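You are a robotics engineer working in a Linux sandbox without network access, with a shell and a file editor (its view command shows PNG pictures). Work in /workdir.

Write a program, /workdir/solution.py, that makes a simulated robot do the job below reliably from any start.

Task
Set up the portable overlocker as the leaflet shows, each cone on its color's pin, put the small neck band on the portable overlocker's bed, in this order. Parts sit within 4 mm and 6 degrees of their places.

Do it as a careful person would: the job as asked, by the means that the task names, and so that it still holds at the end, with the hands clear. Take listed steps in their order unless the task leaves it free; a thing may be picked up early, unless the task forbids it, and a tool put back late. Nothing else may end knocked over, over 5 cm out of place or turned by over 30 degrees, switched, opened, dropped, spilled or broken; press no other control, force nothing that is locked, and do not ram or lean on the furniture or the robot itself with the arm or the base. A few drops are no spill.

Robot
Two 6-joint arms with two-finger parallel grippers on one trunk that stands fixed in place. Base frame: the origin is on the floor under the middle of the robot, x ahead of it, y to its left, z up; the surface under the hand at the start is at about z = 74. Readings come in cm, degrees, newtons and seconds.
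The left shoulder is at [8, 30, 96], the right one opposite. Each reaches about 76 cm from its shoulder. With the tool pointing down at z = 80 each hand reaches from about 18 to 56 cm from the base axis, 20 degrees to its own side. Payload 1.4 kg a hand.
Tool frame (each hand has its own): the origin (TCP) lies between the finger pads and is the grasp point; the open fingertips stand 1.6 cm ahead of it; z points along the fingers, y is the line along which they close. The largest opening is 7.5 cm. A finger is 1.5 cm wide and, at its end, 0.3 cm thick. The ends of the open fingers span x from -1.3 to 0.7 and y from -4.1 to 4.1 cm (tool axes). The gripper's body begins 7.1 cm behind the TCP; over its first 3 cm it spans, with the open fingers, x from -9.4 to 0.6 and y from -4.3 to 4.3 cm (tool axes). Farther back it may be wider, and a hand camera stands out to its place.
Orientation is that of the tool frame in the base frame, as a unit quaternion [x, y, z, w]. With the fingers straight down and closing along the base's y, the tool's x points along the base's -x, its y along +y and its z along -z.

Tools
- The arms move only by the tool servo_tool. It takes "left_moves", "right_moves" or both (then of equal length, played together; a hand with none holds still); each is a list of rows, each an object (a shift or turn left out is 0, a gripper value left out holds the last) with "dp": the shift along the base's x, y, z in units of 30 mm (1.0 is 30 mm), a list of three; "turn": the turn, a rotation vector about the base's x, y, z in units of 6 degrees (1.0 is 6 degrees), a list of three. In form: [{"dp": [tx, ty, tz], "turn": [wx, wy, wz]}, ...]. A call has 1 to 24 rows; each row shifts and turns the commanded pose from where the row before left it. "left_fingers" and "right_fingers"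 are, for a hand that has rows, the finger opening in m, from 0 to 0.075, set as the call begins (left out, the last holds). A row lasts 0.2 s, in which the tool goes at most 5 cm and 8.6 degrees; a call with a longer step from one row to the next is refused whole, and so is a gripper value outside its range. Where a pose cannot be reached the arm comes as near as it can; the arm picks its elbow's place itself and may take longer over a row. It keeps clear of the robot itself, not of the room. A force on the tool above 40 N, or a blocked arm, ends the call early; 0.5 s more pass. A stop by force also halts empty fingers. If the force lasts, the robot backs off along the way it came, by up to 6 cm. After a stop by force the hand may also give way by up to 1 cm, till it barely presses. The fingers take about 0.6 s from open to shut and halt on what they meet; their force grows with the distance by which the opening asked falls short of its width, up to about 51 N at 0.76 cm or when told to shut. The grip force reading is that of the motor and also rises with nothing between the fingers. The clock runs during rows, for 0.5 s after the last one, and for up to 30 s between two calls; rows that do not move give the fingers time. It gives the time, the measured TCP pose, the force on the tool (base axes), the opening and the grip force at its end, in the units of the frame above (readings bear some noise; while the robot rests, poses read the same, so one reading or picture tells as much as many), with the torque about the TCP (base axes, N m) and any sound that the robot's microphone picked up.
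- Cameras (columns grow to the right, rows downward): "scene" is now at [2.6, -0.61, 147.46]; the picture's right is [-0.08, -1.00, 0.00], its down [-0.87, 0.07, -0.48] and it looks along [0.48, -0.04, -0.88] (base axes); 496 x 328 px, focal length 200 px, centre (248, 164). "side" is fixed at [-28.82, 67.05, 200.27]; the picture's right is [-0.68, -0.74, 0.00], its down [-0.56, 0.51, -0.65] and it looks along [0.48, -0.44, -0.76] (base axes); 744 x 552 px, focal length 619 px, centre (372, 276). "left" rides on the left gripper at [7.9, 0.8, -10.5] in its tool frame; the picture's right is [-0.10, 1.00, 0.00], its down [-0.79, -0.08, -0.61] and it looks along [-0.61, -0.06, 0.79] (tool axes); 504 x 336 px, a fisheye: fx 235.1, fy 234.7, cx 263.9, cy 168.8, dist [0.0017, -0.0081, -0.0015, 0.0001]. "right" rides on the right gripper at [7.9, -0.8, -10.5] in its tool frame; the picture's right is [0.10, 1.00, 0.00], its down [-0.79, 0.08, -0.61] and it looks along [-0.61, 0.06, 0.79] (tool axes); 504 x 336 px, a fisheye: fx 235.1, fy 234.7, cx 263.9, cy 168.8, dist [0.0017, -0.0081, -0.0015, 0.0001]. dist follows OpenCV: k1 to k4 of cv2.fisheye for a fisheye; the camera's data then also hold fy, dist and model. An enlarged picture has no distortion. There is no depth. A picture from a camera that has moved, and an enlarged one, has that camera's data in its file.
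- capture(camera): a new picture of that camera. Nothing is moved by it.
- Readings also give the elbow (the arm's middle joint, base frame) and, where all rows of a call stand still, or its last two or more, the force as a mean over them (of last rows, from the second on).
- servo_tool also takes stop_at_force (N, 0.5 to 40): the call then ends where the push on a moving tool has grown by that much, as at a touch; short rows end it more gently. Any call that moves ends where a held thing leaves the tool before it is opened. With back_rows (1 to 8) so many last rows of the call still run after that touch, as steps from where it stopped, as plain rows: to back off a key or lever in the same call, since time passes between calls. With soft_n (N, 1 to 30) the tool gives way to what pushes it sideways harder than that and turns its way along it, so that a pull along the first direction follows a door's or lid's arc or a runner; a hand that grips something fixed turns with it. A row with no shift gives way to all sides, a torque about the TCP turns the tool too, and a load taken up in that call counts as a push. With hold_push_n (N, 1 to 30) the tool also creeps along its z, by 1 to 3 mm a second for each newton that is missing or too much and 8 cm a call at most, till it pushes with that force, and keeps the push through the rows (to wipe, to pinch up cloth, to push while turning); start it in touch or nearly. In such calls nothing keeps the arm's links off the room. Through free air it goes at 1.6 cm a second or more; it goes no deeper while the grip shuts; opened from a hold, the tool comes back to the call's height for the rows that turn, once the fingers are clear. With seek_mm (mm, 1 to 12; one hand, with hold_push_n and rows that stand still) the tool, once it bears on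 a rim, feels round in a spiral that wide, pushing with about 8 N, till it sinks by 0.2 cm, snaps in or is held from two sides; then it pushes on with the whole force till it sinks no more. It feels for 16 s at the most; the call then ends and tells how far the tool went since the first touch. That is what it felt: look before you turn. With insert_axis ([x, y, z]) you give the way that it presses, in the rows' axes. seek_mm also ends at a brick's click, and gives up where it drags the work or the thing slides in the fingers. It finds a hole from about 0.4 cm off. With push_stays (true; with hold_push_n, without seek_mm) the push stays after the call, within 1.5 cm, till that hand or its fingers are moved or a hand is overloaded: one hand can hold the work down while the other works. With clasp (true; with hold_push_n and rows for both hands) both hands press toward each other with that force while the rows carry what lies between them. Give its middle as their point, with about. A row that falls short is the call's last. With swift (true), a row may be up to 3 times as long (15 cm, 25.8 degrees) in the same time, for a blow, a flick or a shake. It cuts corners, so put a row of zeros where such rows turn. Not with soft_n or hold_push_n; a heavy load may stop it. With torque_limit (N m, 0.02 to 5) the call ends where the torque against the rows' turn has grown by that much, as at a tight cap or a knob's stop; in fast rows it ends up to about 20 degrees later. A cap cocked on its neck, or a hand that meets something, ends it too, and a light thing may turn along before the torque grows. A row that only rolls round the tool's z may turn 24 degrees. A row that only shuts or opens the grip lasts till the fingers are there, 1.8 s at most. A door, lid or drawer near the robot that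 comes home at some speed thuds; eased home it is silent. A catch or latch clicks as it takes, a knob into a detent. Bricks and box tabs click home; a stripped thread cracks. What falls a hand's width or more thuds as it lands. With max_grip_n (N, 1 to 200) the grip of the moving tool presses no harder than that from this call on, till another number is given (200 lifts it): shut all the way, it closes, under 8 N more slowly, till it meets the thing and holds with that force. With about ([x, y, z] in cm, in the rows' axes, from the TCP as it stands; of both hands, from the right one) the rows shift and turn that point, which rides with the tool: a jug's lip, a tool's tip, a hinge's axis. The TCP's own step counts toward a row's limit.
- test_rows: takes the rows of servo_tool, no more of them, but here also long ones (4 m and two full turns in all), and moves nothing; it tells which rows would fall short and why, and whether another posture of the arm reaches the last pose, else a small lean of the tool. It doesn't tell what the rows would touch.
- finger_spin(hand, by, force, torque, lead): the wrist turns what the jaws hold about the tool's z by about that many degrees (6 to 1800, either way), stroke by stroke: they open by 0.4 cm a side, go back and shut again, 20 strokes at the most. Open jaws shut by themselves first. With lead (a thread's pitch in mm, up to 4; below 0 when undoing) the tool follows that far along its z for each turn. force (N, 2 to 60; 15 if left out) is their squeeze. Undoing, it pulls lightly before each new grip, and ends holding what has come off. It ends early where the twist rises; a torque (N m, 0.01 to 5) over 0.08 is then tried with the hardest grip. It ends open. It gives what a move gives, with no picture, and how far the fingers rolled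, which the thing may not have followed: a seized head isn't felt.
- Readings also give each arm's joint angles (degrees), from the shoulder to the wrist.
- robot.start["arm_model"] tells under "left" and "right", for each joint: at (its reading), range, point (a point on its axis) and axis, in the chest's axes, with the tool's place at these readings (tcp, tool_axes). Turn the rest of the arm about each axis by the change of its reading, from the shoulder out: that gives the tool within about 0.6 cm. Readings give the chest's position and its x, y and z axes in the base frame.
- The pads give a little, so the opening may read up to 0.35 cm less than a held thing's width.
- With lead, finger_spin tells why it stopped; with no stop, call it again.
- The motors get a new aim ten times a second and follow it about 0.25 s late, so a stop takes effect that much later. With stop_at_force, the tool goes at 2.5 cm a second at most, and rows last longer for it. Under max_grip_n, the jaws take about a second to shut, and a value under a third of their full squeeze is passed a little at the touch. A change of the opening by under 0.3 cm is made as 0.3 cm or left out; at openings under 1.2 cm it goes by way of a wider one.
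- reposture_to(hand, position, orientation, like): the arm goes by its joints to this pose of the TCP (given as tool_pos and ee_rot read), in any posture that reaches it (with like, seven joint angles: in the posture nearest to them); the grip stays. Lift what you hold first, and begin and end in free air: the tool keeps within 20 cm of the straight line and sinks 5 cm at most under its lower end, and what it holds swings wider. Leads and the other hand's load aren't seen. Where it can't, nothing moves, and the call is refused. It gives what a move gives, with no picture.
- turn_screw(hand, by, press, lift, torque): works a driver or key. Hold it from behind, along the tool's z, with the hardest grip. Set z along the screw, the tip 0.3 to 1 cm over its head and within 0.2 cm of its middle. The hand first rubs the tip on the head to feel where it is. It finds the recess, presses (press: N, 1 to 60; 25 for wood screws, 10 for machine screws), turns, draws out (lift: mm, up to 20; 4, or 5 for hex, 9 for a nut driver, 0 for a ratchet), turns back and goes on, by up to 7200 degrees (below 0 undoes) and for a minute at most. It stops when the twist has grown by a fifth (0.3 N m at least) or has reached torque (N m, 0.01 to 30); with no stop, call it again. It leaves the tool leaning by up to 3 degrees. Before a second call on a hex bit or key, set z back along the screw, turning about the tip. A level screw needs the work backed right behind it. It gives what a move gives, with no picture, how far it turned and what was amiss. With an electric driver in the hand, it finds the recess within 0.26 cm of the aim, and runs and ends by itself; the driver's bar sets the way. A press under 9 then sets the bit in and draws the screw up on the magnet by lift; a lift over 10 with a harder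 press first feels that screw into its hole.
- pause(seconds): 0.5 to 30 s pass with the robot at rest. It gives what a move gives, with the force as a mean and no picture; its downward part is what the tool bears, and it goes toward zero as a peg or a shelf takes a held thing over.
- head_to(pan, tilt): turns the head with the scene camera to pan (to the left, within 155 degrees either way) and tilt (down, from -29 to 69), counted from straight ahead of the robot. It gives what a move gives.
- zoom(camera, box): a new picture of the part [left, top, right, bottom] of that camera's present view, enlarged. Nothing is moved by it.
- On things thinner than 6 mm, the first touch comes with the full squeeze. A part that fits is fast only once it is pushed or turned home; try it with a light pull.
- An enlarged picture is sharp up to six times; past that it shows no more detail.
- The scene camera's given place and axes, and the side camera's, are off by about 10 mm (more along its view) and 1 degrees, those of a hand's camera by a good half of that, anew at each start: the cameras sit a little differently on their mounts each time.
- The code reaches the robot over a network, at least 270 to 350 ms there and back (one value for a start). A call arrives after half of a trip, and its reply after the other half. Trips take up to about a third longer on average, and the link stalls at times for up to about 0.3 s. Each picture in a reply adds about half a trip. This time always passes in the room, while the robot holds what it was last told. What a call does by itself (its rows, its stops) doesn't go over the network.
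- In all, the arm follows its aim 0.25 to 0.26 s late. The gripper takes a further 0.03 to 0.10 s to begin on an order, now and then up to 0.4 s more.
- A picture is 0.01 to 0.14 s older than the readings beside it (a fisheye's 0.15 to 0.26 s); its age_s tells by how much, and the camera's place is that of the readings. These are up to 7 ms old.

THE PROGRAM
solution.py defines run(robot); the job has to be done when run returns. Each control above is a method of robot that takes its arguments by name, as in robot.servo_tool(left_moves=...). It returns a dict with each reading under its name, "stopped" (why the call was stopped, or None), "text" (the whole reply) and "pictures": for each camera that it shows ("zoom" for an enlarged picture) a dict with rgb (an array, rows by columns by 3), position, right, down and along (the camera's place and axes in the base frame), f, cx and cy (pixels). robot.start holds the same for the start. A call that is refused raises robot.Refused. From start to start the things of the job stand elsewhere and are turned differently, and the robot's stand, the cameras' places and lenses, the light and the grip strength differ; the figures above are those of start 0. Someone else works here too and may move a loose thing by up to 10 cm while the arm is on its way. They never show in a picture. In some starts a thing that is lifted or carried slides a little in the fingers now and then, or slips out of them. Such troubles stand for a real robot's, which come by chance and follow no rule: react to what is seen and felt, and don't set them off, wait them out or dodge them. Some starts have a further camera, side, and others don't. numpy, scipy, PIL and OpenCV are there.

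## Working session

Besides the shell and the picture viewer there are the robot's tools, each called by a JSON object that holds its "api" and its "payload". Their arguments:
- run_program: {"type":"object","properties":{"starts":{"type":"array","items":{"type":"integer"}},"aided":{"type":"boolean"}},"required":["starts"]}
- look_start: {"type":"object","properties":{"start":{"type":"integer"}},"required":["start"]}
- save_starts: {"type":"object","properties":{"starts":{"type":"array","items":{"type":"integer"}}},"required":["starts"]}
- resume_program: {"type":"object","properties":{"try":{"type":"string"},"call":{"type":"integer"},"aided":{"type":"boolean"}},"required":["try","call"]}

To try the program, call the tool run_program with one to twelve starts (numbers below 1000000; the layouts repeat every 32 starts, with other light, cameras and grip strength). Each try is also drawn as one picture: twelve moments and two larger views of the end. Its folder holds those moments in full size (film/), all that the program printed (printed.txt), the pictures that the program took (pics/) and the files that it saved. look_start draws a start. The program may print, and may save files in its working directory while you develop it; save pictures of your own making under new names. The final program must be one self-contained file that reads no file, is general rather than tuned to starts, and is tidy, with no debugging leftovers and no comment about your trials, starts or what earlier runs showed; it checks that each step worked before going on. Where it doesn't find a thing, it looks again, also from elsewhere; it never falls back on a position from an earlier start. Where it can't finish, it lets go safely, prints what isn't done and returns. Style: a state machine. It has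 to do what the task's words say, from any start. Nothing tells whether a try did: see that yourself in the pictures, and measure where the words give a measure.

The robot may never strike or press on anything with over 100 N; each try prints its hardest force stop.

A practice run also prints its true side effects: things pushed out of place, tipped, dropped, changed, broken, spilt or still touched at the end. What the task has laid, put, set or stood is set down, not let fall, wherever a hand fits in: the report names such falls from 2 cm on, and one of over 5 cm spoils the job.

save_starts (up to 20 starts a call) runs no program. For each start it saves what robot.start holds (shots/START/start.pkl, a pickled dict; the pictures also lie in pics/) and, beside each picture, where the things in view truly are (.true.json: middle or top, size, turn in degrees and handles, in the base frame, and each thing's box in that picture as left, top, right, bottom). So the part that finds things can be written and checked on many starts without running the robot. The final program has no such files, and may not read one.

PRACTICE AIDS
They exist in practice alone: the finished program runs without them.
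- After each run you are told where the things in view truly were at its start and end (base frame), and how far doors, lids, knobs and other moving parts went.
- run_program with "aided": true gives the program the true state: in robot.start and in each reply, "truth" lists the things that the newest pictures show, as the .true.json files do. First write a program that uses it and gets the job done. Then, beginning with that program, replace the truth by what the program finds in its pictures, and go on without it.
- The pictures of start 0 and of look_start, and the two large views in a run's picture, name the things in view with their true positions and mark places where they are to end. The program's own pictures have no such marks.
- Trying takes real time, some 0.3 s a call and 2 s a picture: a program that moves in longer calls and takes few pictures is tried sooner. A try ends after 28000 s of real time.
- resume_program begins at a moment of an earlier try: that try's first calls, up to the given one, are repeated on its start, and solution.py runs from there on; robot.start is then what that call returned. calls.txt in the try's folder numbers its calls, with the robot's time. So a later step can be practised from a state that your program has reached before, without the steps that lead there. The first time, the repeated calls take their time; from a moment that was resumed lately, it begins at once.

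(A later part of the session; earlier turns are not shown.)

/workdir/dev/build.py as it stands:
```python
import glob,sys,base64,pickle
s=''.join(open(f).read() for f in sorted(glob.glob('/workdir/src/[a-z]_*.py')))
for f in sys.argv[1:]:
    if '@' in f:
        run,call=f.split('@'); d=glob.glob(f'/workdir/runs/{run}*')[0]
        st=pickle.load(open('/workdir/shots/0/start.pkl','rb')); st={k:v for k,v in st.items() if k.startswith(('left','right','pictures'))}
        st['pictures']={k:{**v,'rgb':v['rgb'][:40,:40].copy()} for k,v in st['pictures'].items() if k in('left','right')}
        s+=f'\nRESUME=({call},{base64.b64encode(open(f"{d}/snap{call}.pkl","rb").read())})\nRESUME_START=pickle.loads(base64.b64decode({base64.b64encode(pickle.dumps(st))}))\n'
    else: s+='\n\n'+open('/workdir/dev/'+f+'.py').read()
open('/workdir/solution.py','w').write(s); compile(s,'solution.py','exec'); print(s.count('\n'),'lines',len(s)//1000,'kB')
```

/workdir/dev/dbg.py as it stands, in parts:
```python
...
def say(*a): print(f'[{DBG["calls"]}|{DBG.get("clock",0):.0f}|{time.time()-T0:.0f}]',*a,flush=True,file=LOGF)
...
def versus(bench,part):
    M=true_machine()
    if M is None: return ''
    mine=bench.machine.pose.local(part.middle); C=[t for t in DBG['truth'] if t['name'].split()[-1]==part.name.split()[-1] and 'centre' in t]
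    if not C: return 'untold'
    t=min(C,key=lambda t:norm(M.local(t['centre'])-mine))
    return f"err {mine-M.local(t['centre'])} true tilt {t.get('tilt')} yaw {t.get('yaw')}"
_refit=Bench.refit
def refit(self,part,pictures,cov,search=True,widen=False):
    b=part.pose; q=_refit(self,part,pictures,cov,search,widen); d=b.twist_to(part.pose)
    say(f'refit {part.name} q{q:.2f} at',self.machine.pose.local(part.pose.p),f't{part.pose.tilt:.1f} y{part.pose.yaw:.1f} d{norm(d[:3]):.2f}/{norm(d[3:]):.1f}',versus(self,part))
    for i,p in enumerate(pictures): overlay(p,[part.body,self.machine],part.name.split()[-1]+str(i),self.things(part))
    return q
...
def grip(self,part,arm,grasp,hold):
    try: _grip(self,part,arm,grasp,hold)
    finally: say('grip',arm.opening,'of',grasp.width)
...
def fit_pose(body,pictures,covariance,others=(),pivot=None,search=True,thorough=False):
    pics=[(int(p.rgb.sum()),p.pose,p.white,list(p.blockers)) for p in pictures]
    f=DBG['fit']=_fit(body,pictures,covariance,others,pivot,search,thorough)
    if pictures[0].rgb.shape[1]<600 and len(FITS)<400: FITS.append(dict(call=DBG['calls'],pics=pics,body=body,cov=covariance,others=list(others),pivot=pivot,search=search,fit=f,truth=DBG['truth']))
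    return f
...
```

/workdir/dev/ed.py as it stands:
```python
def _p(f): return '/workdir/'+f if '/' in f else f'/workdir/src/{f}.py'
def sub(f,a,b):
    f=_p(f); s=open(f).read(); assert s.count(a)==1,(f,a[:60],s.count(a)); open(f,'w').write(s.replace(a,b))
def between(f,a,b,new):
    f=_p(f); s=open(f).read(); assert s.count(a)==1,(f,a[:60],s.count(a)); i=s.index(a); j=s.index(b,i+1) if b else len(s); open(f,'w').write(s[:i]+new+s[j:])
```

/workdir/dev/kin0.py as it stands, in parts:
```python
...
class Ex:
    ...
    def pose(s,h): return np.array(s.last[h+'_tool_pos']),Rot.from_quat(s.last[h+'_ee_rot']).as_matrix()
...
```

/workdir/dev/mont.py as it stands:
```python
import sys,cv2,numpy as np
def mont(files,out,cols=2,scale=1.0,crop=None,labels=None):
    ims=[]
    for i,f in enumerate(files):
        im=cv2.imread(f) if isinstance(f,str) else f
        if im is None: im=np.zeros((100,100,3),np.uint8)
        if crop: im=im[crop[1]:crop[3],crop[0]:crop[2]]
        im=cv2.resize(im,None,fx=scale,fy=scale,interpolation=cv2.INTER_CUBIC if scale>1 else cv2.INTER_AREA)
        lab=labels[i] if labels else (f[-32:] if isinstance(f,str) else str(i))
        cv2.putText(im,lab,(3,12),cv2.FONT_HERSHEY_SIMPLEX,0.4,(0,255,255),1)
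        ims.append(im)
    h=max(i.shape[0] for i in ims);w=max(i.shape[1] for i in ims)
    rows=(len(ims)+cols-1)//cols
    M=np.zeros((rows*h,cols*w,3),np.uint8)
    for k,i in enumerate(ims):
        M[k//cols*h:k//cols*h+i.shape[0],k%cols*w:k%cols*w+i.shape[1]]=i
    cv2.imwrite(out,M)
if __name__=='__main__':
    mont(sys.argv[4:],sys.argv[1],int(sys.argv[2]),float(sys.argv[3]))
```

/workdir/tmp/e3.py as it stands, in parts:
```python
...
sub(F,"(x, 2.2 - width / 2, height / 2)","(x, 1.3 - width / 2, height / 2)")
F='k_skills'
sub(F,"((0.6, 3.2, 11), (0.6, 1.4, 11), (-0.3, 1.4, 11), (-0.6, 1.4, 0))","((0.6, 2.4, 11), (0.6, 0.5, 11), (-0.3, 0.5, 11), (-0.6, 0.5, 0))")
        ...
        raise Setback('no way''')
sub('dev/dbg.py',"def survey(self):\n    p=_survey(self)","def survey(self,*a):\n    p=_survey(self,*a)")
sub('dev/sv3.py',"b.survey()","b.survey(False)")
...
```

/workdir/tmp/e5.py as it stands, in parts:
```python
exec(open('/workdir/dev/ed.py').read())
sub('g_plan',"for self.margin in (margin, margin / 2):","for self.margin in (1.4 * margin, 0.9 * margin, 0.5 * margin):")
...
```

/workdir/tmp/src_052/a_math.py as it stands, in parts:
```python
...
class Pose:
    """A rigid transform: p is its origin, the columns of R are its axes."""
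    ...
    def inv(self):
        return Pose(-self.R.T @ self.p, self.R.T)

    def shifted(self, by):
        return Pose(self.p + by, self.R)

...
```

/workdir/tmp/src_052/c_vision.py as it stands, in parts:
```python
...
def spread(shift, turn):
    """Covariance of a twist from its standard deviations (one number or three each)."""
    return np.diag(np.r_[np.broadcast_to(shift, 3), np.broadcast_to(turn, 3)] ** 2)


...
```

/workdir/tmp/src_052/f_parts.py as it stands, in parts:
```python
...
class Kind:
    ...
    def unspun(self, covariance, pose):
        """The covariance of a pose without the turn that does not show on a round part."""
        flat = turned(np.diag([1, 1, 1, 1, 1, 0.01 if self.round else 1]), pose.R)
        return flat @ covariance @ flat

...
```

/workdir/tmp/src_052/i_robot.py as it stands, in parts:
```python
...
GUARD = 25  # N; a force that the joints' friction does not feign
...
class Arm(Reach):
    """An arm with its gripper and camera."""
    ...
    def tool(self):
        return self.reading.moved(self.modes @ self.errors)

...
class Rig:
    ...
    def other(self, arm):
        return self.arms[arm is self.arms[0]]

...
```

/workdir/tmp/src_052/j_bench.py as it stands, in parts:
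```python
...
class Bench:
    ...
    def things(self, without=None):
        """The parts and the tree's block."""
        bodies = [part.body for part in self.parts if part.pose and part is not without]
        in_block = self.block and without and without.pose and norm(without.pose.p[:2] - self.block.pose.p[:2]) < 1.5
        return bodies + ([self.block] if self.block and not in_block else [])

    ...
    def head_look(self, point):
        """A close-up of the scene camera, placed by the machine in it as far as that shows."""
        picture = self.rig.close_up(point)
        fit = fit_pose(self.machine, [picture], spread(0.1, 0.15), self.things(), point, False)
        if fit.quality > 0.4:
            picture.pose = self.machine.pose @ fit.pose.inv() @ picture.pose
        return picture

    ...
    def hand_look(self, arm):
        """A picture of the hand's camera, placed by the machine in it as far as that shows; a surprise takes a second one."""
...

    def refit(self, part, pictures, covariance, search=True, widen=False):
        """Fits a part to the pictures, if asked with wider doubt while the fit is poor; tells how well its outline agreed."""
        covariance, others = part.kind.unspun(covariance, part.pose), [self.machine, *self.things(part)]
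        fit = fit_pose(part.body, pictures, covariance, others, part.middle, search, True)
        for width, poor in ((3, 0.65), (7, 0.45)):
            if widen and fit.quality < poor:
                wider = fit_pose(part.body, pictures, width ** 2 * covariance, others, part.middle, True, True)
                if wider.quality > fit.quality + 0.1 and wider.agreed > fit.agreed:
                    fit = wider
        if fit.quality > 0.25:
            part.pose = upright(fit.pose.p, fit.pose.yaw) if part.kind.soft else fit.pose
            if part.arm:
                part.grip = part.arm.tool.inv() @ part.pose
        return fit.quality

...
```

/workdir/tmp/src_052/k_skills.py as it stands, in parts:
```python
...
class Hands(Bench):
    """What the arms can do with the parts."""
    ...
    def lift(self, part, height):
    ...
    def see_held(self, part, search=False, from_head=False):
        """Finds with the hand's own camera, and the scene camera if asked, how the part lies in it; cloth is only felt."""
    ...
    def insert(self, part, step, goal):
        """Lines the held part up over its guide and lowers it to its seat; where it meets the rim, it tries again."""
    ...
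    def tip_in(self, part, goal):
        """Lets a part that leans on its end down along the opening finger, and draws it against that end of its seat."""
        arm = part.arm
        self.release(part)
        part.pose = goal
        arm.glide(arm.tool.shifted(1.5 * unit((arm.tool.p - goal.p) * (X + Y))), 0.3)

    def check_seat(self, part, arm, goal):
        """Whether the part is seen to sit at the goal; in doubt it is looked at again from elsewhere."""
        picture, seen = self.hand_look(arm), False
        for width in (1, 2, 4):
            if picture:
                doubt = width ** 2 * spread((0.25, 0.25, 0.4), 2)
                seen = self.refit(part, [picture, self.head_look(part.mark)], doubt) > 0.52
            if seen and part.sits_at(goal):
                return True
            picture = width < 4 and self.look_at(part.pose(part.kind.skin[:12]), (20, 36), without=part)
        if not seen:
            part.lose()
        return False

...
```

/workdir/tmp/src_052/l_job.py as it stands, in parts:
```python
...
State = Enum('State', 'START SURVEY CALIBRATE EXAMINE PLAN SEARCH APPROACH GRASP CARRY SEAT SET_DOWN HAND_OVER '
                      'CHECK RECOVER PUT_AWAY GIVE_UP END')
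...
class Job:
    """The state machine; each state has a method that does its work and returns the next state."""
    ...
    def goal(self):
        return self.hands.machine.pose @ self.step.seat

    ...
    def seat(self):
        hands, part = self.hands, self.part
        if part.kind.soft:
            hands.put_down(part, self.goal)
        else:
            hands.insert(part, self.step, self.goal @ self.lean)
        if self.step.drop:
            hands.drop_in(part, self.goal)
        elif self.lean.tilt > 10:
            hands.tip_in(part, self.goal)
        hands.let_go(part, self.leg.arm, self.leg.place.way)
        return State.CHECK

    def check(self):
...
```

```bash
cd /workdir && cat > tmp/e1.py <<'E'
exec(open('/workdir/dev/ed.py').read())
sub('j_bench','''    def refit(self, part, pictures, covariance, search=True, widen=False):
        """Fits a part to the pictures, if asked with wider doubt while the fit is poor; tells how well its outline agreed."""
        covariance, others = part.kind.unspun(covariance, part.pose), [self.machine, *self.things(part)]
        fit = fit_pose(part.body, pictures, covariance, others, part.middle, search, True)
''','''    def refit(self, part, pictures, covariance, search=True, widen=False, pivot=None):
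        """Fits a part to the pictures, if asked with wider doubt while the fit is poor; tells how well its outline agreed."""
        covariance, others = part.kind.unspun(covariance, part.pose), [self.machine, *self.things(part)]
        fit = fit_pose(part.body, pictures, covariance, others, part.middle if pivot is None else pivot, search, True)
''')
sub('dev/dbg.py','''def refit(self,part,pictures,cov,search=True,widen=False):
    b=part.pose; q=_refit(self,part,pictures,cov,search,widen)''','''def refit(self,part,pictures,cov,search=True,widen=False,pivot=None):
    b=part.pose; q=_refit(self,part,pictures,cov,search,widen,pivot)''')
sub('k_skills','''    def check_seat(self, part, arm, goal):''','''    def lean_of(self, part, arm, goal):
        """Finds how a part leans whose foot is in its seat; tells how far off plumb that takes it where the hand is."""
        pictures = [self.hand_look(arm), self.head_look(part.mark), self.head_look(goal.p + 8 * Z)]
        part.pose = Pose(goal.p, part.pose.R)
        self.refit(part, pictures, spread(0.08, 2), pivot=goal.p)
        return (arm.tool.p[2] - goal.p[2]) * part.pose.R[:, 2] * (X + Y)

    def stand_plumb(self, part, goal):
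        """Lets go of a tall part with play in its seat so that it stays plumb; one that sinks aside is gripped again."""
        arm, grasp = part.arm, part.grasp
        for attempt in range(3):
            if attempt:
                self.grip(part, arm, grasp, part.pose.inv() @ arm.tool)
            for _ in range(4):
                off = self.lean_of(part, arm, goal)
                if part.pose.tilt < 0.6:
                    break
                arm.glide(arm.tool.shifted(-off), 0.15, stop_at_force=GUARD)
            self.release(part)
            self.lean_of(part, arm, goal)
            if part.pose.tilt < 1.3:
                return

    def check_seat(self, part, arm, goal):''')
sub('l_job','''            hands.tip_in(part, self.goal)
''','''            hands.tip_in(part, self.goal)
        elif part.kind.stand:
            hands.stand_plumb(part, self.goal)
''')
E
python tmp/e1.py
cat > dev/x_plumb.py <<'E'
_sp=Hands.stand_plumb
def sp(self,part,goal):
    arm,grasp=part.arm,part.grasp; step=DBG['job'].step
    for n in range(4):
        if n:
            self.grip(part,arm,grasp,part.pose.inv()@arm.tool); self.lift(part,5.0); self.see_held(part,True); self.insert(part,step,goal)
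        say('PLUMB start'); _sp(self,part,goal); say('PLUMB end',part.pose.tilt,versus(self,part))
Hands.stand_plumb=sp
_seat=Job.seat
def seat(self): DBG['job']=self; return _seat(self)
Job.seat=seat
_chk=Job.check
def check(self):
    _chk(self); return State.END
Job.check=check
_gl=Arm.glide
def glide(self,target,speed=1.5,**o):
    b=self.tool.p; r=_gl(self,target,speed,**o)
    if speed==.15: say('nudge',target.p-b,'went',self.tool.p-b,self.force.round())
    return r
Arm.glide=glide
_rel=Hands.release
def release(self,part):
    arm=part.arm; b=arm.tool.p; _rel(self,part); say('released, hand went',arm.tool.p-b)
Hands.release=release
E
for r in 116 119 120 121 122 123; do grep 'PLAN thread tree' runs/052_start$r/log.txt | cut -c1-130; done
```

```text
[454|827|640] == PLAN thread tree 1.5 right w1.45 [ 52.19 -40.62  74.82] 0.9(t75 h47) 0.6(t76 h50) final  
[439|744|557] == PLAN thread tree 1.5 right w1.45 [ 54.91 -46.45  75.41] 0.9(t77 h48) 0.6(t76 h50) final  
[439|830|636] == PLAN thread tree 2.8 right w1.4 [ 54.67 -39.76  74.65] 0.2(t40 h3) 0.8(t40 h30) via [ 34.  -20.   82.8] 30/0 air 
[479|924|683] == PLAN thread tree 0.4 left w1.45 [ 33.84 -21.5   82.73] None 0.4(t75 h-59) final  
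[477|861|634] == PLAN thread tree 1.5 right w1.45 [ 55.26 -47.17  74.79] 0.8(t75 h45) 0.6(t76 h49) final  
[537|960|704] == PLAN thread tree 0.5 left w1.45 [48.94  7.53 78.36] 0.2(t82 h-40) 0.2(t83 h-41) final  
[450|839|610] == PLAN thread tree 1.8 right w1.45 [ 58.34 -45.91  74.69] 1.2(t75 h46) 0.6(t76 h50) final  
[434|809|614] == PLAN thread tree 3.1 right w1.4 [ 58.36 -46.11  74.67] 0.2(t50 h3) 0.2(t50 h30) via [27.  -8.  82.8] 30/0 air 
[460|888|652] == PLAN thread tree 0.5 left w1.45 [26.64 -9.06 82.63] None 0.5(t75 h-70) final  
```

```bash
cd /workdir && python dev/build.py dbg x_plumb 052_start121@477; head -3 runs/052_start121/calls.txt; sed -n 475,479p runs/052_start121/calls.txt | cut -c1-150
```

```text
2906 lines 26428 kB
1 1.9 s servo_tool
2 3.8 s servo_tool
3 5.7 s servo_tool
475 863.6 s zoom
476 864.1 s zoom
477 864.6 s zoom
478 873.8 s servo_tool
479 879.9 s servo_tool
```

{"api": "resume_program", "payload": {"try": "052_start121", "call": 477, "aided": true}}

```text
start 121: the program ran to its end; ended at 1114 s after 205 calls; force stops 0; side effects: none; picture: runs/053_start121/film.png
truly, at the start (base frame, cm): cone holder middle [32.5, 27.8, 76.5], turned 90.0 degrees; thread cone middle [69.5, 19.0, 76.3], turned 89.0 degrees; cone holder middle [32.5, 19.2, 76.5], turned 90.0 degrees; thread cone middle [47.5, 28.0, 80.4], turned 90.0 degrees; cone holder middle [42.7, 36.8, 75.7], turned -168.0 degrees; thread cone middle [59.4, 29.0, 80.4], turned 63.0 degrees; cone holder middle [39.5, 19.2, 76.5], turned 90.0 degrees; thread cone middle [47.5, 19.0, 80.4], turned 90.0 degrees; thread tree middle [55.2, -45.0, 89.0], turned -4.0 degrees; bed extension middle [56.2, -30.0, 78.4], turned -94.0 degrees; trim catcher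 middle [55.6, -38.2, 76.8], turned -4.0 degrees; small neck band middle [36.5, -34.3, 74.2], its own corners [[33.0, -42.2, 74.1], [39.6, -42.3, 74.1], [39.9, -42.2, 74.2], [33.3, -42.2, 74.3]], 55% lying open; portable overlocker's bed top [36.7, -8.3, 83.5], turned 0.0 degrees; cone board middle [45.0, 23.5, 75.1], turned -90.0 degrees; grey cardigan middle [59.5, 45.9, 76.8], its own corners (two of the hem, then the upper outer ends) [[60.3, 53.3, 74.3], [66.5, 38.0, 74.3], [59.4, 40.4, 74.5], [53.8, 46.1, 74.2]], the middle of its top edge [65.3, 48.6, 74.2], 16% lying open; orange shorts middle [57.5, -59.5, 78.2], its own corners (two of the hem, then the upper outer ends) [[52.7, -56.7, 74.1], [56.1, -65.1, 74.1], [61.3, -61.9, 74.4], [61.2, -57.0, 74.1]], the middle of its top edge [64.9, -57.5, 74.2], 19% lying open
truly, at the end (base frame, cm): cone holder middle [42.5, 8.6, 79.2], turned 69.0 degrees; thread cone middle [35.6, 8.6, 83.5], turned 12.0 degrees; cone holder middle [35.5, 8.7, 79.2], turned 93.0 degrees; thread cone middle [42.7, 8.7, 83.5], turned 59.0 degrees; cone holder middle [59.9, 8.7, 79.2], turned 160.0 degrees; thread cone middle [53.0, 8.6, 83.5], turned 42.0 degrees; cone holder middle [53.0, 8.7, 79.2], turned 79.0 degrees; thread cone middle [60.1, 8.6, 83.5], turned 88.0 degrees; thread tree middle [47.7, 8.7, 91.7], turned 0.0 degrees; bed extension middle [34.6, -8.2, 79.8], turned 0.0 degrees; trim catcher middle [57.4, -21.2, 77.2], turned 0.0 degrees; small neck band middle [36.5, -34.3, 74.2], its own corners [[33.0, -42.2, 74.1], [39.6, -42.3, 74.1], [39.9, -42.2, 74.2], [33.3, -42.2, 74.3]], 55% lying open; portable overlocker's bed top [36.7, -8.3, 83.5], turned 0.0 degrees; portable overlocker middle [48.5, -5.5, 86.7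], turned 0.0 degrees; cone board middle [45.0, 23.5, 75.1], turned -90.0 degrees; grey cardigan middle [59.5, 45.9, 76.8], its own corners (two of the hem, then the upper outer ends) [[60.3, 53.3, 74.3], [66.5, 38.0, 74.3], [59.4, 40.4, 74.5], [53.8, 46.1, 74.2]], the middle of its top edge [65.3, 48.6, 74.2], 16% lying open
not done: neck band
real 654s, cpu 47s, 682 calls, 253 MB
```

```bash
cd /workdir && dev/lg 053_start121 | sed 's/refit thread tree//'
```

```text
[477|0|371] == PLAN thread tree 1.5 right w1.45 [55.26 -47.17 74.79] 0.8(t75 h45) 0.6(t76 h49) final 
[480|879|378]  q0.78 at [7.56 -53.83 1.05] t1.3 y-4.4 d0.30/1.8 err [0.17 0.24 0.24] T 1 yaw -3.0
[484|884|381]  q0.84 at [7.58 -53.77 1.03] t1.2 y-4.4 d0.06/0.1 err [0.17 0.28 0.23] T 1 yaw -3.0
[486|889|383] grip 1.4 of 1.45
[490|893|388]  q0.81 at [7.37 -53.47 6.01] t1.5 y-4.3 d0.12/0.3 err [0.11 0.39 0.3 ] T 2 yaw -3.0
[495|905|399] learn right q0.00 n0 
[495|905|399]  q0.93 at [-0.11 -0.41 8.3 ] t1.3 y-1.3 d0.11/0.4 err [-0.08 0.39 -0. ] T 1 yaw 0.0
[502|912|410]  q0.89 at [0.01 -0.71 8.26] t1.0 y-0.7 d0.32/0.7 err [-0.07 -0.05 0.05] T 1 yaw 0.0
[509|919|417]  q0.87 at [-0.03 -0.06 8. ] t0.1 y-1.1 d0.05/0.2 err [-0.03 -0.04 -0. ] T 0 yaw 0.0
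[513|930|424] lower F3 from [-0.02 0.01 3.45] h -0.13 [0.5 0.37] [-2. -1. 5.]
[513|930|424] PLUMB start
[516|932|429] learn right q0.00 n3 
[518|932|432]  q0.89 at [-0.07 0.02 3.47] t0.6 y-1.0 d0.08/2.0 err [-0.29 -0.02 -0.03] T 1 yaw 0.0
[519|935|434] nudge [0.02 -0.16 0. ] went [0.02 -0.08 0.06] [1. 2. 2.]
[522|937|438] learn right q0.00 n3 
[524|937|442]  q0.91 at [-0.07 0.03 3.44] t0.7 y-0.8 d0.10/0.8 err [-0.14 -0.04 -0.06] T 1 yaw 0.0
[525|941|444] nudge [-0.13 -0.13 0. ] went [-0. -0.12 0.06] [4. 3. -1.]
[528|943|449] learn right q0.00 n4 
[530|943|452]  q0.91 at [0.02 0.03 3.42] t0.3 y-0.8 d0.09/0.1 err [-0.05 0.01 -0.08] T 0 yaw 0.0
[531|947|455] released, hand went [-0.05 -0.14 -0.21]
[534|949|458] learn right q0.00 n5 
[536|949|460]  q0.91 at [0.03 0.02 3.45] t0.1 y-0.8 d0.06/0.2 err [0.05 0.03 -0.05] T 0 yaw 0.0
[536|949|460] PLUMB end 0.11754118867315691 err [0.05 0.03 -0.05] T 0 yaw 0.0
[537|954|462] grip 1.42 of 1.45
[541|958|467] learn right q0.00 n0 
[541|958|468]  q0.91 at [-0.42 -0.33 7.72] t1.7 y-1.0 d0.18/0.7 err [-0.11 0.07 0.02] T 1 yaw 0.0
[546|961|474]  q0.90 at [-0.18 -0.2 7.79] t0.8 y-1.0 d0.29/0.9 err [-0.02 0.03 -0.01] T 1 yaw 0.0
[551|966|480]  q0.90 at [-0.16 -0.29 7.72] t0.8 y-1.4 d0.15/0.3 err [0.01 -0. 0.02] T 1 yaw 0.0
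[554|976|486] lower F3 from [-0.08 -0. 3.47] h -0.21 [0.49 0.38] [-1. -1. 4.]
[554|976|486] PLUMB start
[557|978|490] learn right q0.00 n3 
[559|978|493]  q0.89 at [-0.06 0.03 3.43] t0.5 y-0.4 d0.09/1.8 err [-0.34 0.03 -0.07] T 1 yaw 1.0
[560|983|496] released, hand went [0.02 -0.03 0.09]
[563|985|499] learn right q0.00 n6 
[565|985|501]  q0.93 at [-0.1 0.07 3.5 ] t1.0 y-1.0 d0.12/0.9 err [-0.13 0.03 -0.01] T 1 yaw 0.0
[565|985|501] PLUMB end 1.035584015441739 err [-0.13 0.03 -0.01] T 1 yaw 0.0
[566|990|503] grip 1.42 of 1.45
[568|992|506] learn right q0.00 n0 
[568|992|507]  q0.92 at [-0.49 -0.25 7.51] t2.3 y-1.7 d0.12/0.8 err [-0.13 0.21 0. ] T 1 yaw 0.0
[575|996|515]  q0.86 at [-0.2 -0.18 7.38] t1.6 y-0.9 d0.32/1.1 err [-0.01 -0.03 -0.23] T 1 yaw 0.0
[582|1003|523]  q0.88 at [-0.35 -0.33 7.79] t0.8 y-1.0 d0.11/0.3 err [-0.04 0.02 -0.01] T 1 yaw 0.0
[589|1009|530]  q0.89 at [-0.02 -0.01 8.24] t0.4 y-1.0 d0.16/0.2 err [-0.02 -0.04 0.04] T 0 yaw 0.0
[594|1021|537] lower F3 from [-0.05 -0.06 3.49] h -0.13 [0.46 0.44] [-3. -3. 5.]
[594|1021|537] PLUMB start
[595|1021|538] learn right q0.00 n4 
[597|1021|541]  q0.89 at [-0.02 0.03 3.45] t0.9 y-0.8 d0.06/2.4 err [-0.1 0.02 -0.05] T 1 yaw 0.0
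[598|1025|544] nudge [-0.13 -0.18 0. ] went [0.02 -0.12 0.11] [3. 3. 0.]
[601|1027|547] learn right q0.00 n7 
[603|1027|550]  q0.92 at [0.02 0.04 3.43] t0.8 y-0.7 d0.08/0.5 err [0.07 0.07 -0.07] T 1 yaw 0.0
[604|1031|552] nudge [-0.16 -0.13 0. ] went [-0.14 -0.14 -0.01] [4. 4. -0.]
[607|1033|556] learn right q0.00 n8 
[609|1033|558]  q0.92 at [0.02 -0.02 3.41] t0.3 y-0.8 d0.10/0.6 err [-0.01 0.05 -0.09] T 0 yaw 0.0
[610|1037|561] released, hand went [-0.06 0. -0.05]
[613|1039|564] learn right q0.00 n9 
[615|1039|567]  q0.91 at [0.01 0.03 3.4 ] t0.3 y-0.9 d0.10/0.5 err [0.04 0.09 -0.1 ] T 0 yaw 0.0
[615|1039|567] PLUMB end 0.2990677509871 err [0.04 0.09 -0.1 ] T 0 yaw 0.0
[616|1043|570] grip 1.42 of 1.45
[620|1048|574] learn right q0.00 n2 
[620|1048|574]  q0.90 at [-0.46 -0.38 7.49] t0.6 y-1.3 d0.17/0.9 err [-0.06 0.03 -0.01] T 0 yaw 0.0
[627|1052|581]  q0.91 at [-0.21 -0.23 7.54] t0.4 y-0.9 d0.29/1.1 err [0.01 -0. -0.06] T 0 yaw 0.0
[634|1058|587]  q0.90 at [-0.1 -0.11 7.92] t0.3 y-0.8 d0.21/0.1 err [-0.02 0.02 0.02] T 0 yaw 0.0
[638|1070|593] lower F3 from [-0.08 -0.04 3.49] h -0.19 [0.46 0.49] [-3. -3. 3.]
[638|1070|593] PLUMB start
[639|1070|594] learn right q0.00 n5 
[641|1070|597]  q0.91 at [-0.13 0.07 3.47] t0.8 y-0.7 d0.15/2.5 err [-0.18 -0.02 -0.04] T 1 yaw 0.0
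[642|1074|600] nudge [-0.15 -0.11 0. ] went [0.04 -0.11 0.04] [2. 2. 3.]
[645|1075|603] learn right q0.00 n8 
[647|1075|606]  q0.91 at [-0.04 0.05 3.45] t0.5 y-0.7 d0.08/0.2 err [-0.15 0.04 -0.05] T 1 yaw 0.0
[648|1080|609] released, hand went [-0.04 0.03 0.02]
[651|1081|612] learn right q0.00 n8 
[653|1081|615]  q0.92 at [-0.07 0.06 3.45] t2.6 y-1.0 d0.11/3.0 err [-0.12 0.05 -0.06] T 3 yaw 0.0
[654|1086|619] grip 1.36 of 1.45
[657|1088|623] learn right q0.00 n8 
[659|1088|626]  q0.89 at [-0.03 0.02 3.48] t1.9 y-0.9 d0.04/1.7 err [-0.08 0. -0.03] T 2 yaw 0.0
[660|1092|629] nudge [0.35 0.31 0. ] went [0.27 0.27 -0.06] [-3. -3. 3.]
[663|1094|632] learn right q0.00 n6 
[665|1094|635]  q0.90 at [-0.02 0.03 3.45] t0.7 y-0.9 d0.06/0.9 err [-0.16 0.04 -0.05] T 1 yaw 0.0
[666|1098|638] nudge [0.14 0.09 0. ] went [0.14 0.07 -0. ] [-4. -4. 3.]
[669|1100|641] learn right q0.00 n3 
[671|1100|644]  q0.89 at [0.01 0.03 3.44] t0.1 y-0.8 d0.07/0.6 err [-0.11 0.04 -0.06] T 0 yaw 0.0
[672|1105|647] released, hand went [0.01 0.01 0.04]
[675|1107|649] learn right q0.00 n5 
[677|1107|651]  q0.93 at [-0.01 0.05 3.41] t0.1 y-1.0 d0.11/0.2 err [-0.03 0.06 -0.09] T 0 yaw 0.0
[677|1107|651] PLUMB end 0.08965401994179996 err [-0.03 0.06 -0.09] T 0 yaw 0.0
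[682|1113|654]  q0.97 at [-0.16 0.06 3.36] t0.2 y-1.2 d0.15/0.3 err [-0.12 0.07 -0.14] T 0 yaw 0.0
```

```bash
cd /workdir && cat dev/replay.py; cat dev/lib.py | head -40; python dev/mont.py tmp/m.png 3 0.4 runs/053_start121/o0518_tree*.jpg
```

```text
exec(open('/workdir/dev/lib.py').read())
class Mouth(Patch): pass
class U(pickle.Unpickler):
    def find_class(self,m,n): return globals()[n] if n in globals() and not m.startswith(('numpy','scipy','builtins','copyreg')) else super().find_class(m,n)
class Run:
    def __init__(s,d):
        s.d=glob.glob(f'/workdir/runs/{d}*')[0]; s.fits=U(open(s.d+'/fits.pkl','rb')).load(); s.files={}
        for f in glob.glob(s.d+'/pics/*.png'):
            if 'side' not in f: s.files[int(cv2.imread(f).sum())]=f
    def pics(s,r):
        out=[]
        for key,pose,white,bl in r['pics']:
            f=s.files[key]; d=json.load(open(f[:-3]+'json')); d['rgb']=cv2.imread(f)[...,::-1].copy()
            p=Picture(d,white); p.pose=pose; p.blockers=bl; out.append(p)
        return out
    def at(s,call): return [r for r in s.fits if r['call']==call]
def is_machine(r): return len(r['body'].shapes)>20
def show(pics,body,others,out,reach=4,half=60,scale=6):
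    ims=[]
    for p in pics:
        e=Edges(p,body,others,body.pose.p); off,cl=e.measure(reach)
        im=cv2.resize((255*(p.rgb[...,::-1]/255.)**.7).astype(np.uint8),None,fx=scale,fy=scale,interpolation=cv2.INTER_CUBIC)
        T=lambda u:tuple(np.round((u+.5)*scale-.5).astype(int))
        for u,n,o,c in zip(e.pixels,e.normals,off,cl):
            cv2.circle(im,T(u),1,(255,0,255),-1); cv2.line(im,T(u),T(u+o*n),(0,255,0) if c>.3 else (0,200,255) if c>.1 else (0,0,255),1); cv2.circle(im,T(u+o*n),2,(0,255,0) if c>.3 else (0,200,255) if c>.1 else (0,0,255),-1)
        c=(e.pixels.min(0)+e.pixels.max(0))/2; h=max(half,int(np.ptp(e.pixels,axis=0).max()/2+8))
        x,y=(c*scale).astype(int); im=cv2.copyMakeBorder(im,*[h*scale]*4,0)[y:y+2*h*scale,x:x+2*h*scale]
        ims.append(cv2.resize(im,(600,600),interpolation=cv2.INTER_AREA))
    return ims
import glob,os
import resource; resource.setrlimit(resource.RLIMIT_AS,(3000<<20,3000<<20)); os.environ["OPENBLAS_NUM_THREADS"]="1"
for f in sorted(glob.glob('/workdir/src/[a-z]_*.py')): exec(compile(open(f).read(),f,'exec'))
import pickle,sys,time,json
sys.path.insert(0,'/workdir/dev')
from mont import mont
np.set_printoptions(suppress=True,precision=2,linewidth=170)
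def draw(pic,bodies,scale=1,others=(),gamma=1,shade=True):
    im=(255*(pic.rgb[...,::-1]/255.)**gamma).astype(np.uint8)
    if shade: im[pic.free==0,1]=np.minimum(im[pic.free==0,1],235)+20
    im=cv2.resize(im,None,fx=scale,fy=scale,interpolation=cv2.INTER_CUBIC)
    for b in bodies:
        e=Edges(pic,b,[o for o in bodies if o is not b]+list(others),b.pose.p)
        for u,w in zip(e.pixels,e.crease):
            cv2.circle(im,tuple(np.round(((u+.5)*scale-.5)*8).astype(int)),7,(255,255,0) if w else (255,0,255),-1,cv2.LINE_AA,3)
    return im
def load(f): return pickle.load(open(f,'rb'))
def first(d): return list(d['pictures'].values())[0]
def toolpose(d,h): return Pose(d[h+'_tool_pos'],Rotation.from_quat(d[h+'_ee_rot']).as_matrix())
```

View /workdir/tmp/m.png

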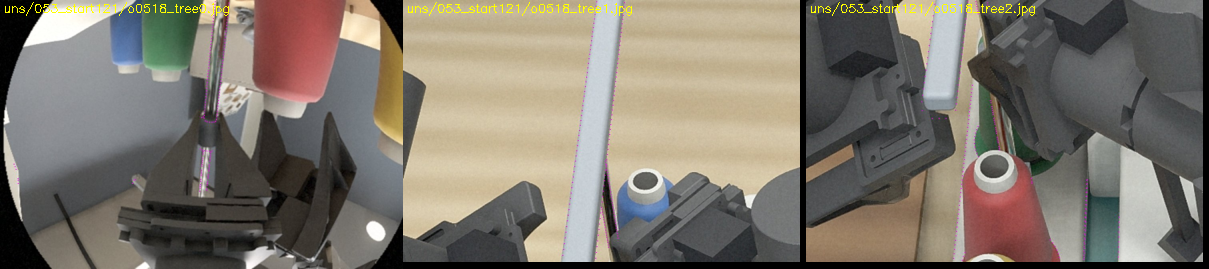

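```bash
cd /workdir && cat > tmp/e1.py <<'E'
exec(open('/workdir/dev/ed.py').read())
sub('k_skills','''        pictures = [self.hand_look(arm), self.head_look(part.mark), self.head_look(goal.p + 8 * Z)]
        part.pose = Pose(goal.p, part.pose.R)
''','''        pictures = [self.hand_look(looker) for looker in (arm, self.rig.other(arm))]
        pictures += [self.head_look(goal(part.kind.mark + end * X)) for end in (-10, 10)]
        part.pose = Pose(goal.p, part.pose.R)
''')
E
python tmp/e1.py; python dev/build.py dbg x_plumb 052_start123@460
```

```text
2907 lines 26553 kB
```

{"api": "resume_program", "payload": {"try": "052_start123", "call": 460, "aided": true}}

```text
start 123: the program ran to its end; ended at 1092 s after 171 calls; force stops 0; side effects: none; picture: runs/054_start123/film.png
truly, at the start (base frame, cm): cone holder middle [32.5, 27.8, 76.5], turned 90.0 degrees; thread cone middle [55.3, 19.7, 80.4], turned -49.0 degrees; cone holder middle [32.5, 19.2, 76.5], turned 90.0 degrees; thread cone middle [48.6, 30.8, 80.4], turned -136.0 degrees; cone holder middle [36.5, 36.8, 75.7], turned 10.0 degrees; thread cone middle [66.1, 17.1, 79.6], turned 1.0 degrees; cone holder middle [39.5, 19.2, 76.5], turned 90.0 degrees; thread cone middle [47.5, 19.0, 80.4], turned 90.0 degrees; thread tree middle [59.2, -46.0, 89.0], turned 4.0 degrees; bed extension middle [58.2, -31.1, 78.4], turned -86.0 degrees; trim catcher middle [58.8, -39.3, 76.8], turned 4.0 degrees; small neck band middle [36.5, -34.3, 74.2], its own corners [[33.0, -42.2, 74.1], [39.6, -42.3, 74.1], [39.9, -42.2, 74.2], [33.3, -42.2, 74.3]], 55% lying open; portable overlocker's bed top [36.7, -8.3, 83.5], turned 0.0 degrees; cone board middle [45.0, 23.5, 75.1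], turned -90.0 degrees; fittings board middle [58.7, -38.3, 76.0], turned -86.0 degrees; grey cardigan middle [59.5, 45.9, 76.8], its own corners (two of the hem, then the upper outer ends) [[60.3, 53.3, 74.3], [66.5, 38.0, 74.3], [59.4, 40.4, 74.5], [53.8, 46.1, 74.2]], the middle of its top edge [65.3, 48.6, 74.2], 16% lying open
truly, at the end (base frame, cm): cone holder middle [35.5, 8.7, 79.2], turned 70.0 degrees; thread cone middle [35.6, 8.6, 83.5], turned -74.0 degrees; cone holder middle [42.6, 8.7, 79.2], turned 89.0 degrees; thread cone middle [42.6, 8.6, 83.5], turned -166.0 degrees; cone holder middle [52.9, 8.7, 79.2], turned -20.0 degrees; thread cone middle [53.0, 8.6, 83.5], turned 11.0 degrees; cone holder middle [59.9, 8.7, 79.2], turned 91.0 degrees; thread cone middle [60.0, 8.7, 83.5], turned 82.0 degrees; thread tree middle [48.0, 8.7, 91.7], turned 0.0 degrees; bed extension middle [34.5, -8.3, 79.8], turned 0.0 degrees; trim catcher middle [57.4, -21.2, 77.2], turned 0.0 degrees; small neck band middle [36.5, -34.3, 74.2], its own corners [[33.0, -42.2, 74.1], [39.6, -42.3, 74.1], [39.9, -42.2, 74.2], [33.3, -42.2, 74.3]], 55% lying open; portable overlocker's bed top [36.7, -8.3, 83.5], turned 0.0 degrees; cone board middle [45.0, 23.5, 75.1], turned -90.0 degrees; portable overlocker middle [48.5, -5.5, 86.7], turned 0.0 degrees; grey cardigan middle [59.5, 45.9, 76.8], its own corners (two of the hem, then the upper outer ends) [[60.3, 53.3, 74.3], [66.5, 38.0, 74.3], [59.4, 40.4, 74.5], [53.8, 46.1, 74.2]], the middle of its top edge [65.3, 48.6, 74.2], 16% lying open
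not done: neck band
real 571s, cpu 40s, 631 calls, 247 MB
```

```bash
cd /workdir && python dev/build.py dbg x_plumb 052_start121@477
```

```text
2907 lines 26428 kB
```

{"api": "resume_program", "payload": {"try": "052_start121", "call": 477, "aided": true}}

```text
start 121: the program ran to its end; ended at 1237 s after 330 calls; force stops 0; side effects: none; picture: runs/055_start121/film.png
truly, at the start (base frame, cm): cone holder middle [32.5, 27.8, 76.5], turned 90.0 degrees; thread cone middle [69.5, 19.0, 76.3], turned 89.0 degrees; cone holder middle [32.5, 19.2, 76.5], turned 90.0 degrees; thread cone middle [47.5, 28.0, 80.4], turned 90.0 degrees; cone holder middle [42.7, 36.8, 75.7], turned -168.0 degrees; thread cone middle [59.4, 29.0, 80.4], turned 63.0 degrees; cone holder middle [39.5, 19.2, 76.5], turned 90.0 degrees; thread cone middle [47.5, 19.0, 80.4], turned 90.0 degrees; thread tree middle [55.2, -45.0, 89.0], turned -4.0 degrees; bed extension middle [56.2, -30.0, 78.4], turned -94.0 degrees; trim catcher middle [55.6, -38.2, 76.8], turned -4.0 degrees; small neck band middle [36.5, -34.3, 74.2], its own corners [[33.0, -42.2, 74.1], [39.6, -42.3, 74.1], [39.9, -42.2, 74.2], [33.3, -42.2, 74.3]], 55% lying open; portable overlocker's bed top [36.7, -8.3, 83.5], turned 0.0 degrees; cone board middle [45.0, 23.5, 75.1], turned -90.0 degrees; grey cardigan middle [59.5, 45.9, 76.8], its own corners (two of the hem, then the upper outer ends) [[60.3, 53.3, 74.3], [66.5, 38.0, 74.3], [59.4, 40.4, 74.5], [53.8, 46.1, 74.2]], the middle of its top edge [65.3, 48.6, 74.2], 16% lying open; orange shorts middle [57.5, -59.5, 78.2], its own corners (two of the hem, then the upper outer ends) [[52.7, -56.7, 74.1], [56.1, -65.1, 74.1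], [61.3, -61.9, 74.4], [61.2, -57.0, 74.1]], the middle of its top edge [64.9, -57.5, 74.2], 19% lying open
truly, at the end (base frame, cm): cone holder middle [42.5, 8.6, 79.2], turned 69.0 degrees; thread cone middle [35.6, 8.6, 83.5], turned 12.0 degrees; cone holder middle [35.5, 8.7, 79.2], turned 93.0 degrees; thread cone middle [42.7, 8.7, 83.5], turned 59.0 degrees; cone holder middle [59.9, 8.7, 79.2], turned 160.0 degrees; thread cone middle [53.0, 8.6, 83.5], turned 42.0 degrees; cone holder middle [53.0, 8.7, 79.2], turned 79.0 degrees; thread cone middle [60.1, 8.6, 83.5], turned 88.0 degrees; thread tree middle [47.7, 8.7, 91.7], turned 0.0 degrees; bed extension middle [34.6, -8.2, 79.8], turned 0.0 degrees; trim catcher middle [57.4, -21.2, 77.2], turned 0.0 degrees; small neck band middle [36.5, -34.3, 74.2], its own corners [[33.0, -42.2, 74.1], [39.6, -42.3, 74.1], [39.9, -42.2, 74.2], [33.3, -42.2, 74.3]], 55% lying open; portable overlocker's bed top [36.7, -8.3, 83.5], turned 0.0 degrees; portable overlocker middle [48.5, -5.5, 86.7], turned 0.0 degrees; cone board middle [45.0, 23.5, 75.1], turned -90.0 degrees; grey cardigan middle [59.5, 45.9, 76.8], its own corners (two of the hem, then the upper outer ends) [[60.3, 53.3, 74.3], [66.5, 38.0, 74.3], [59.4, 40.4, 74.5], [53.8, 46.1, 74.2]], the middle of its top edge [65.3, 48.6, 74.2], 16% lying open
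not done: neck band
real 449s, cpu 69s, 807 calls, 253 MB
```

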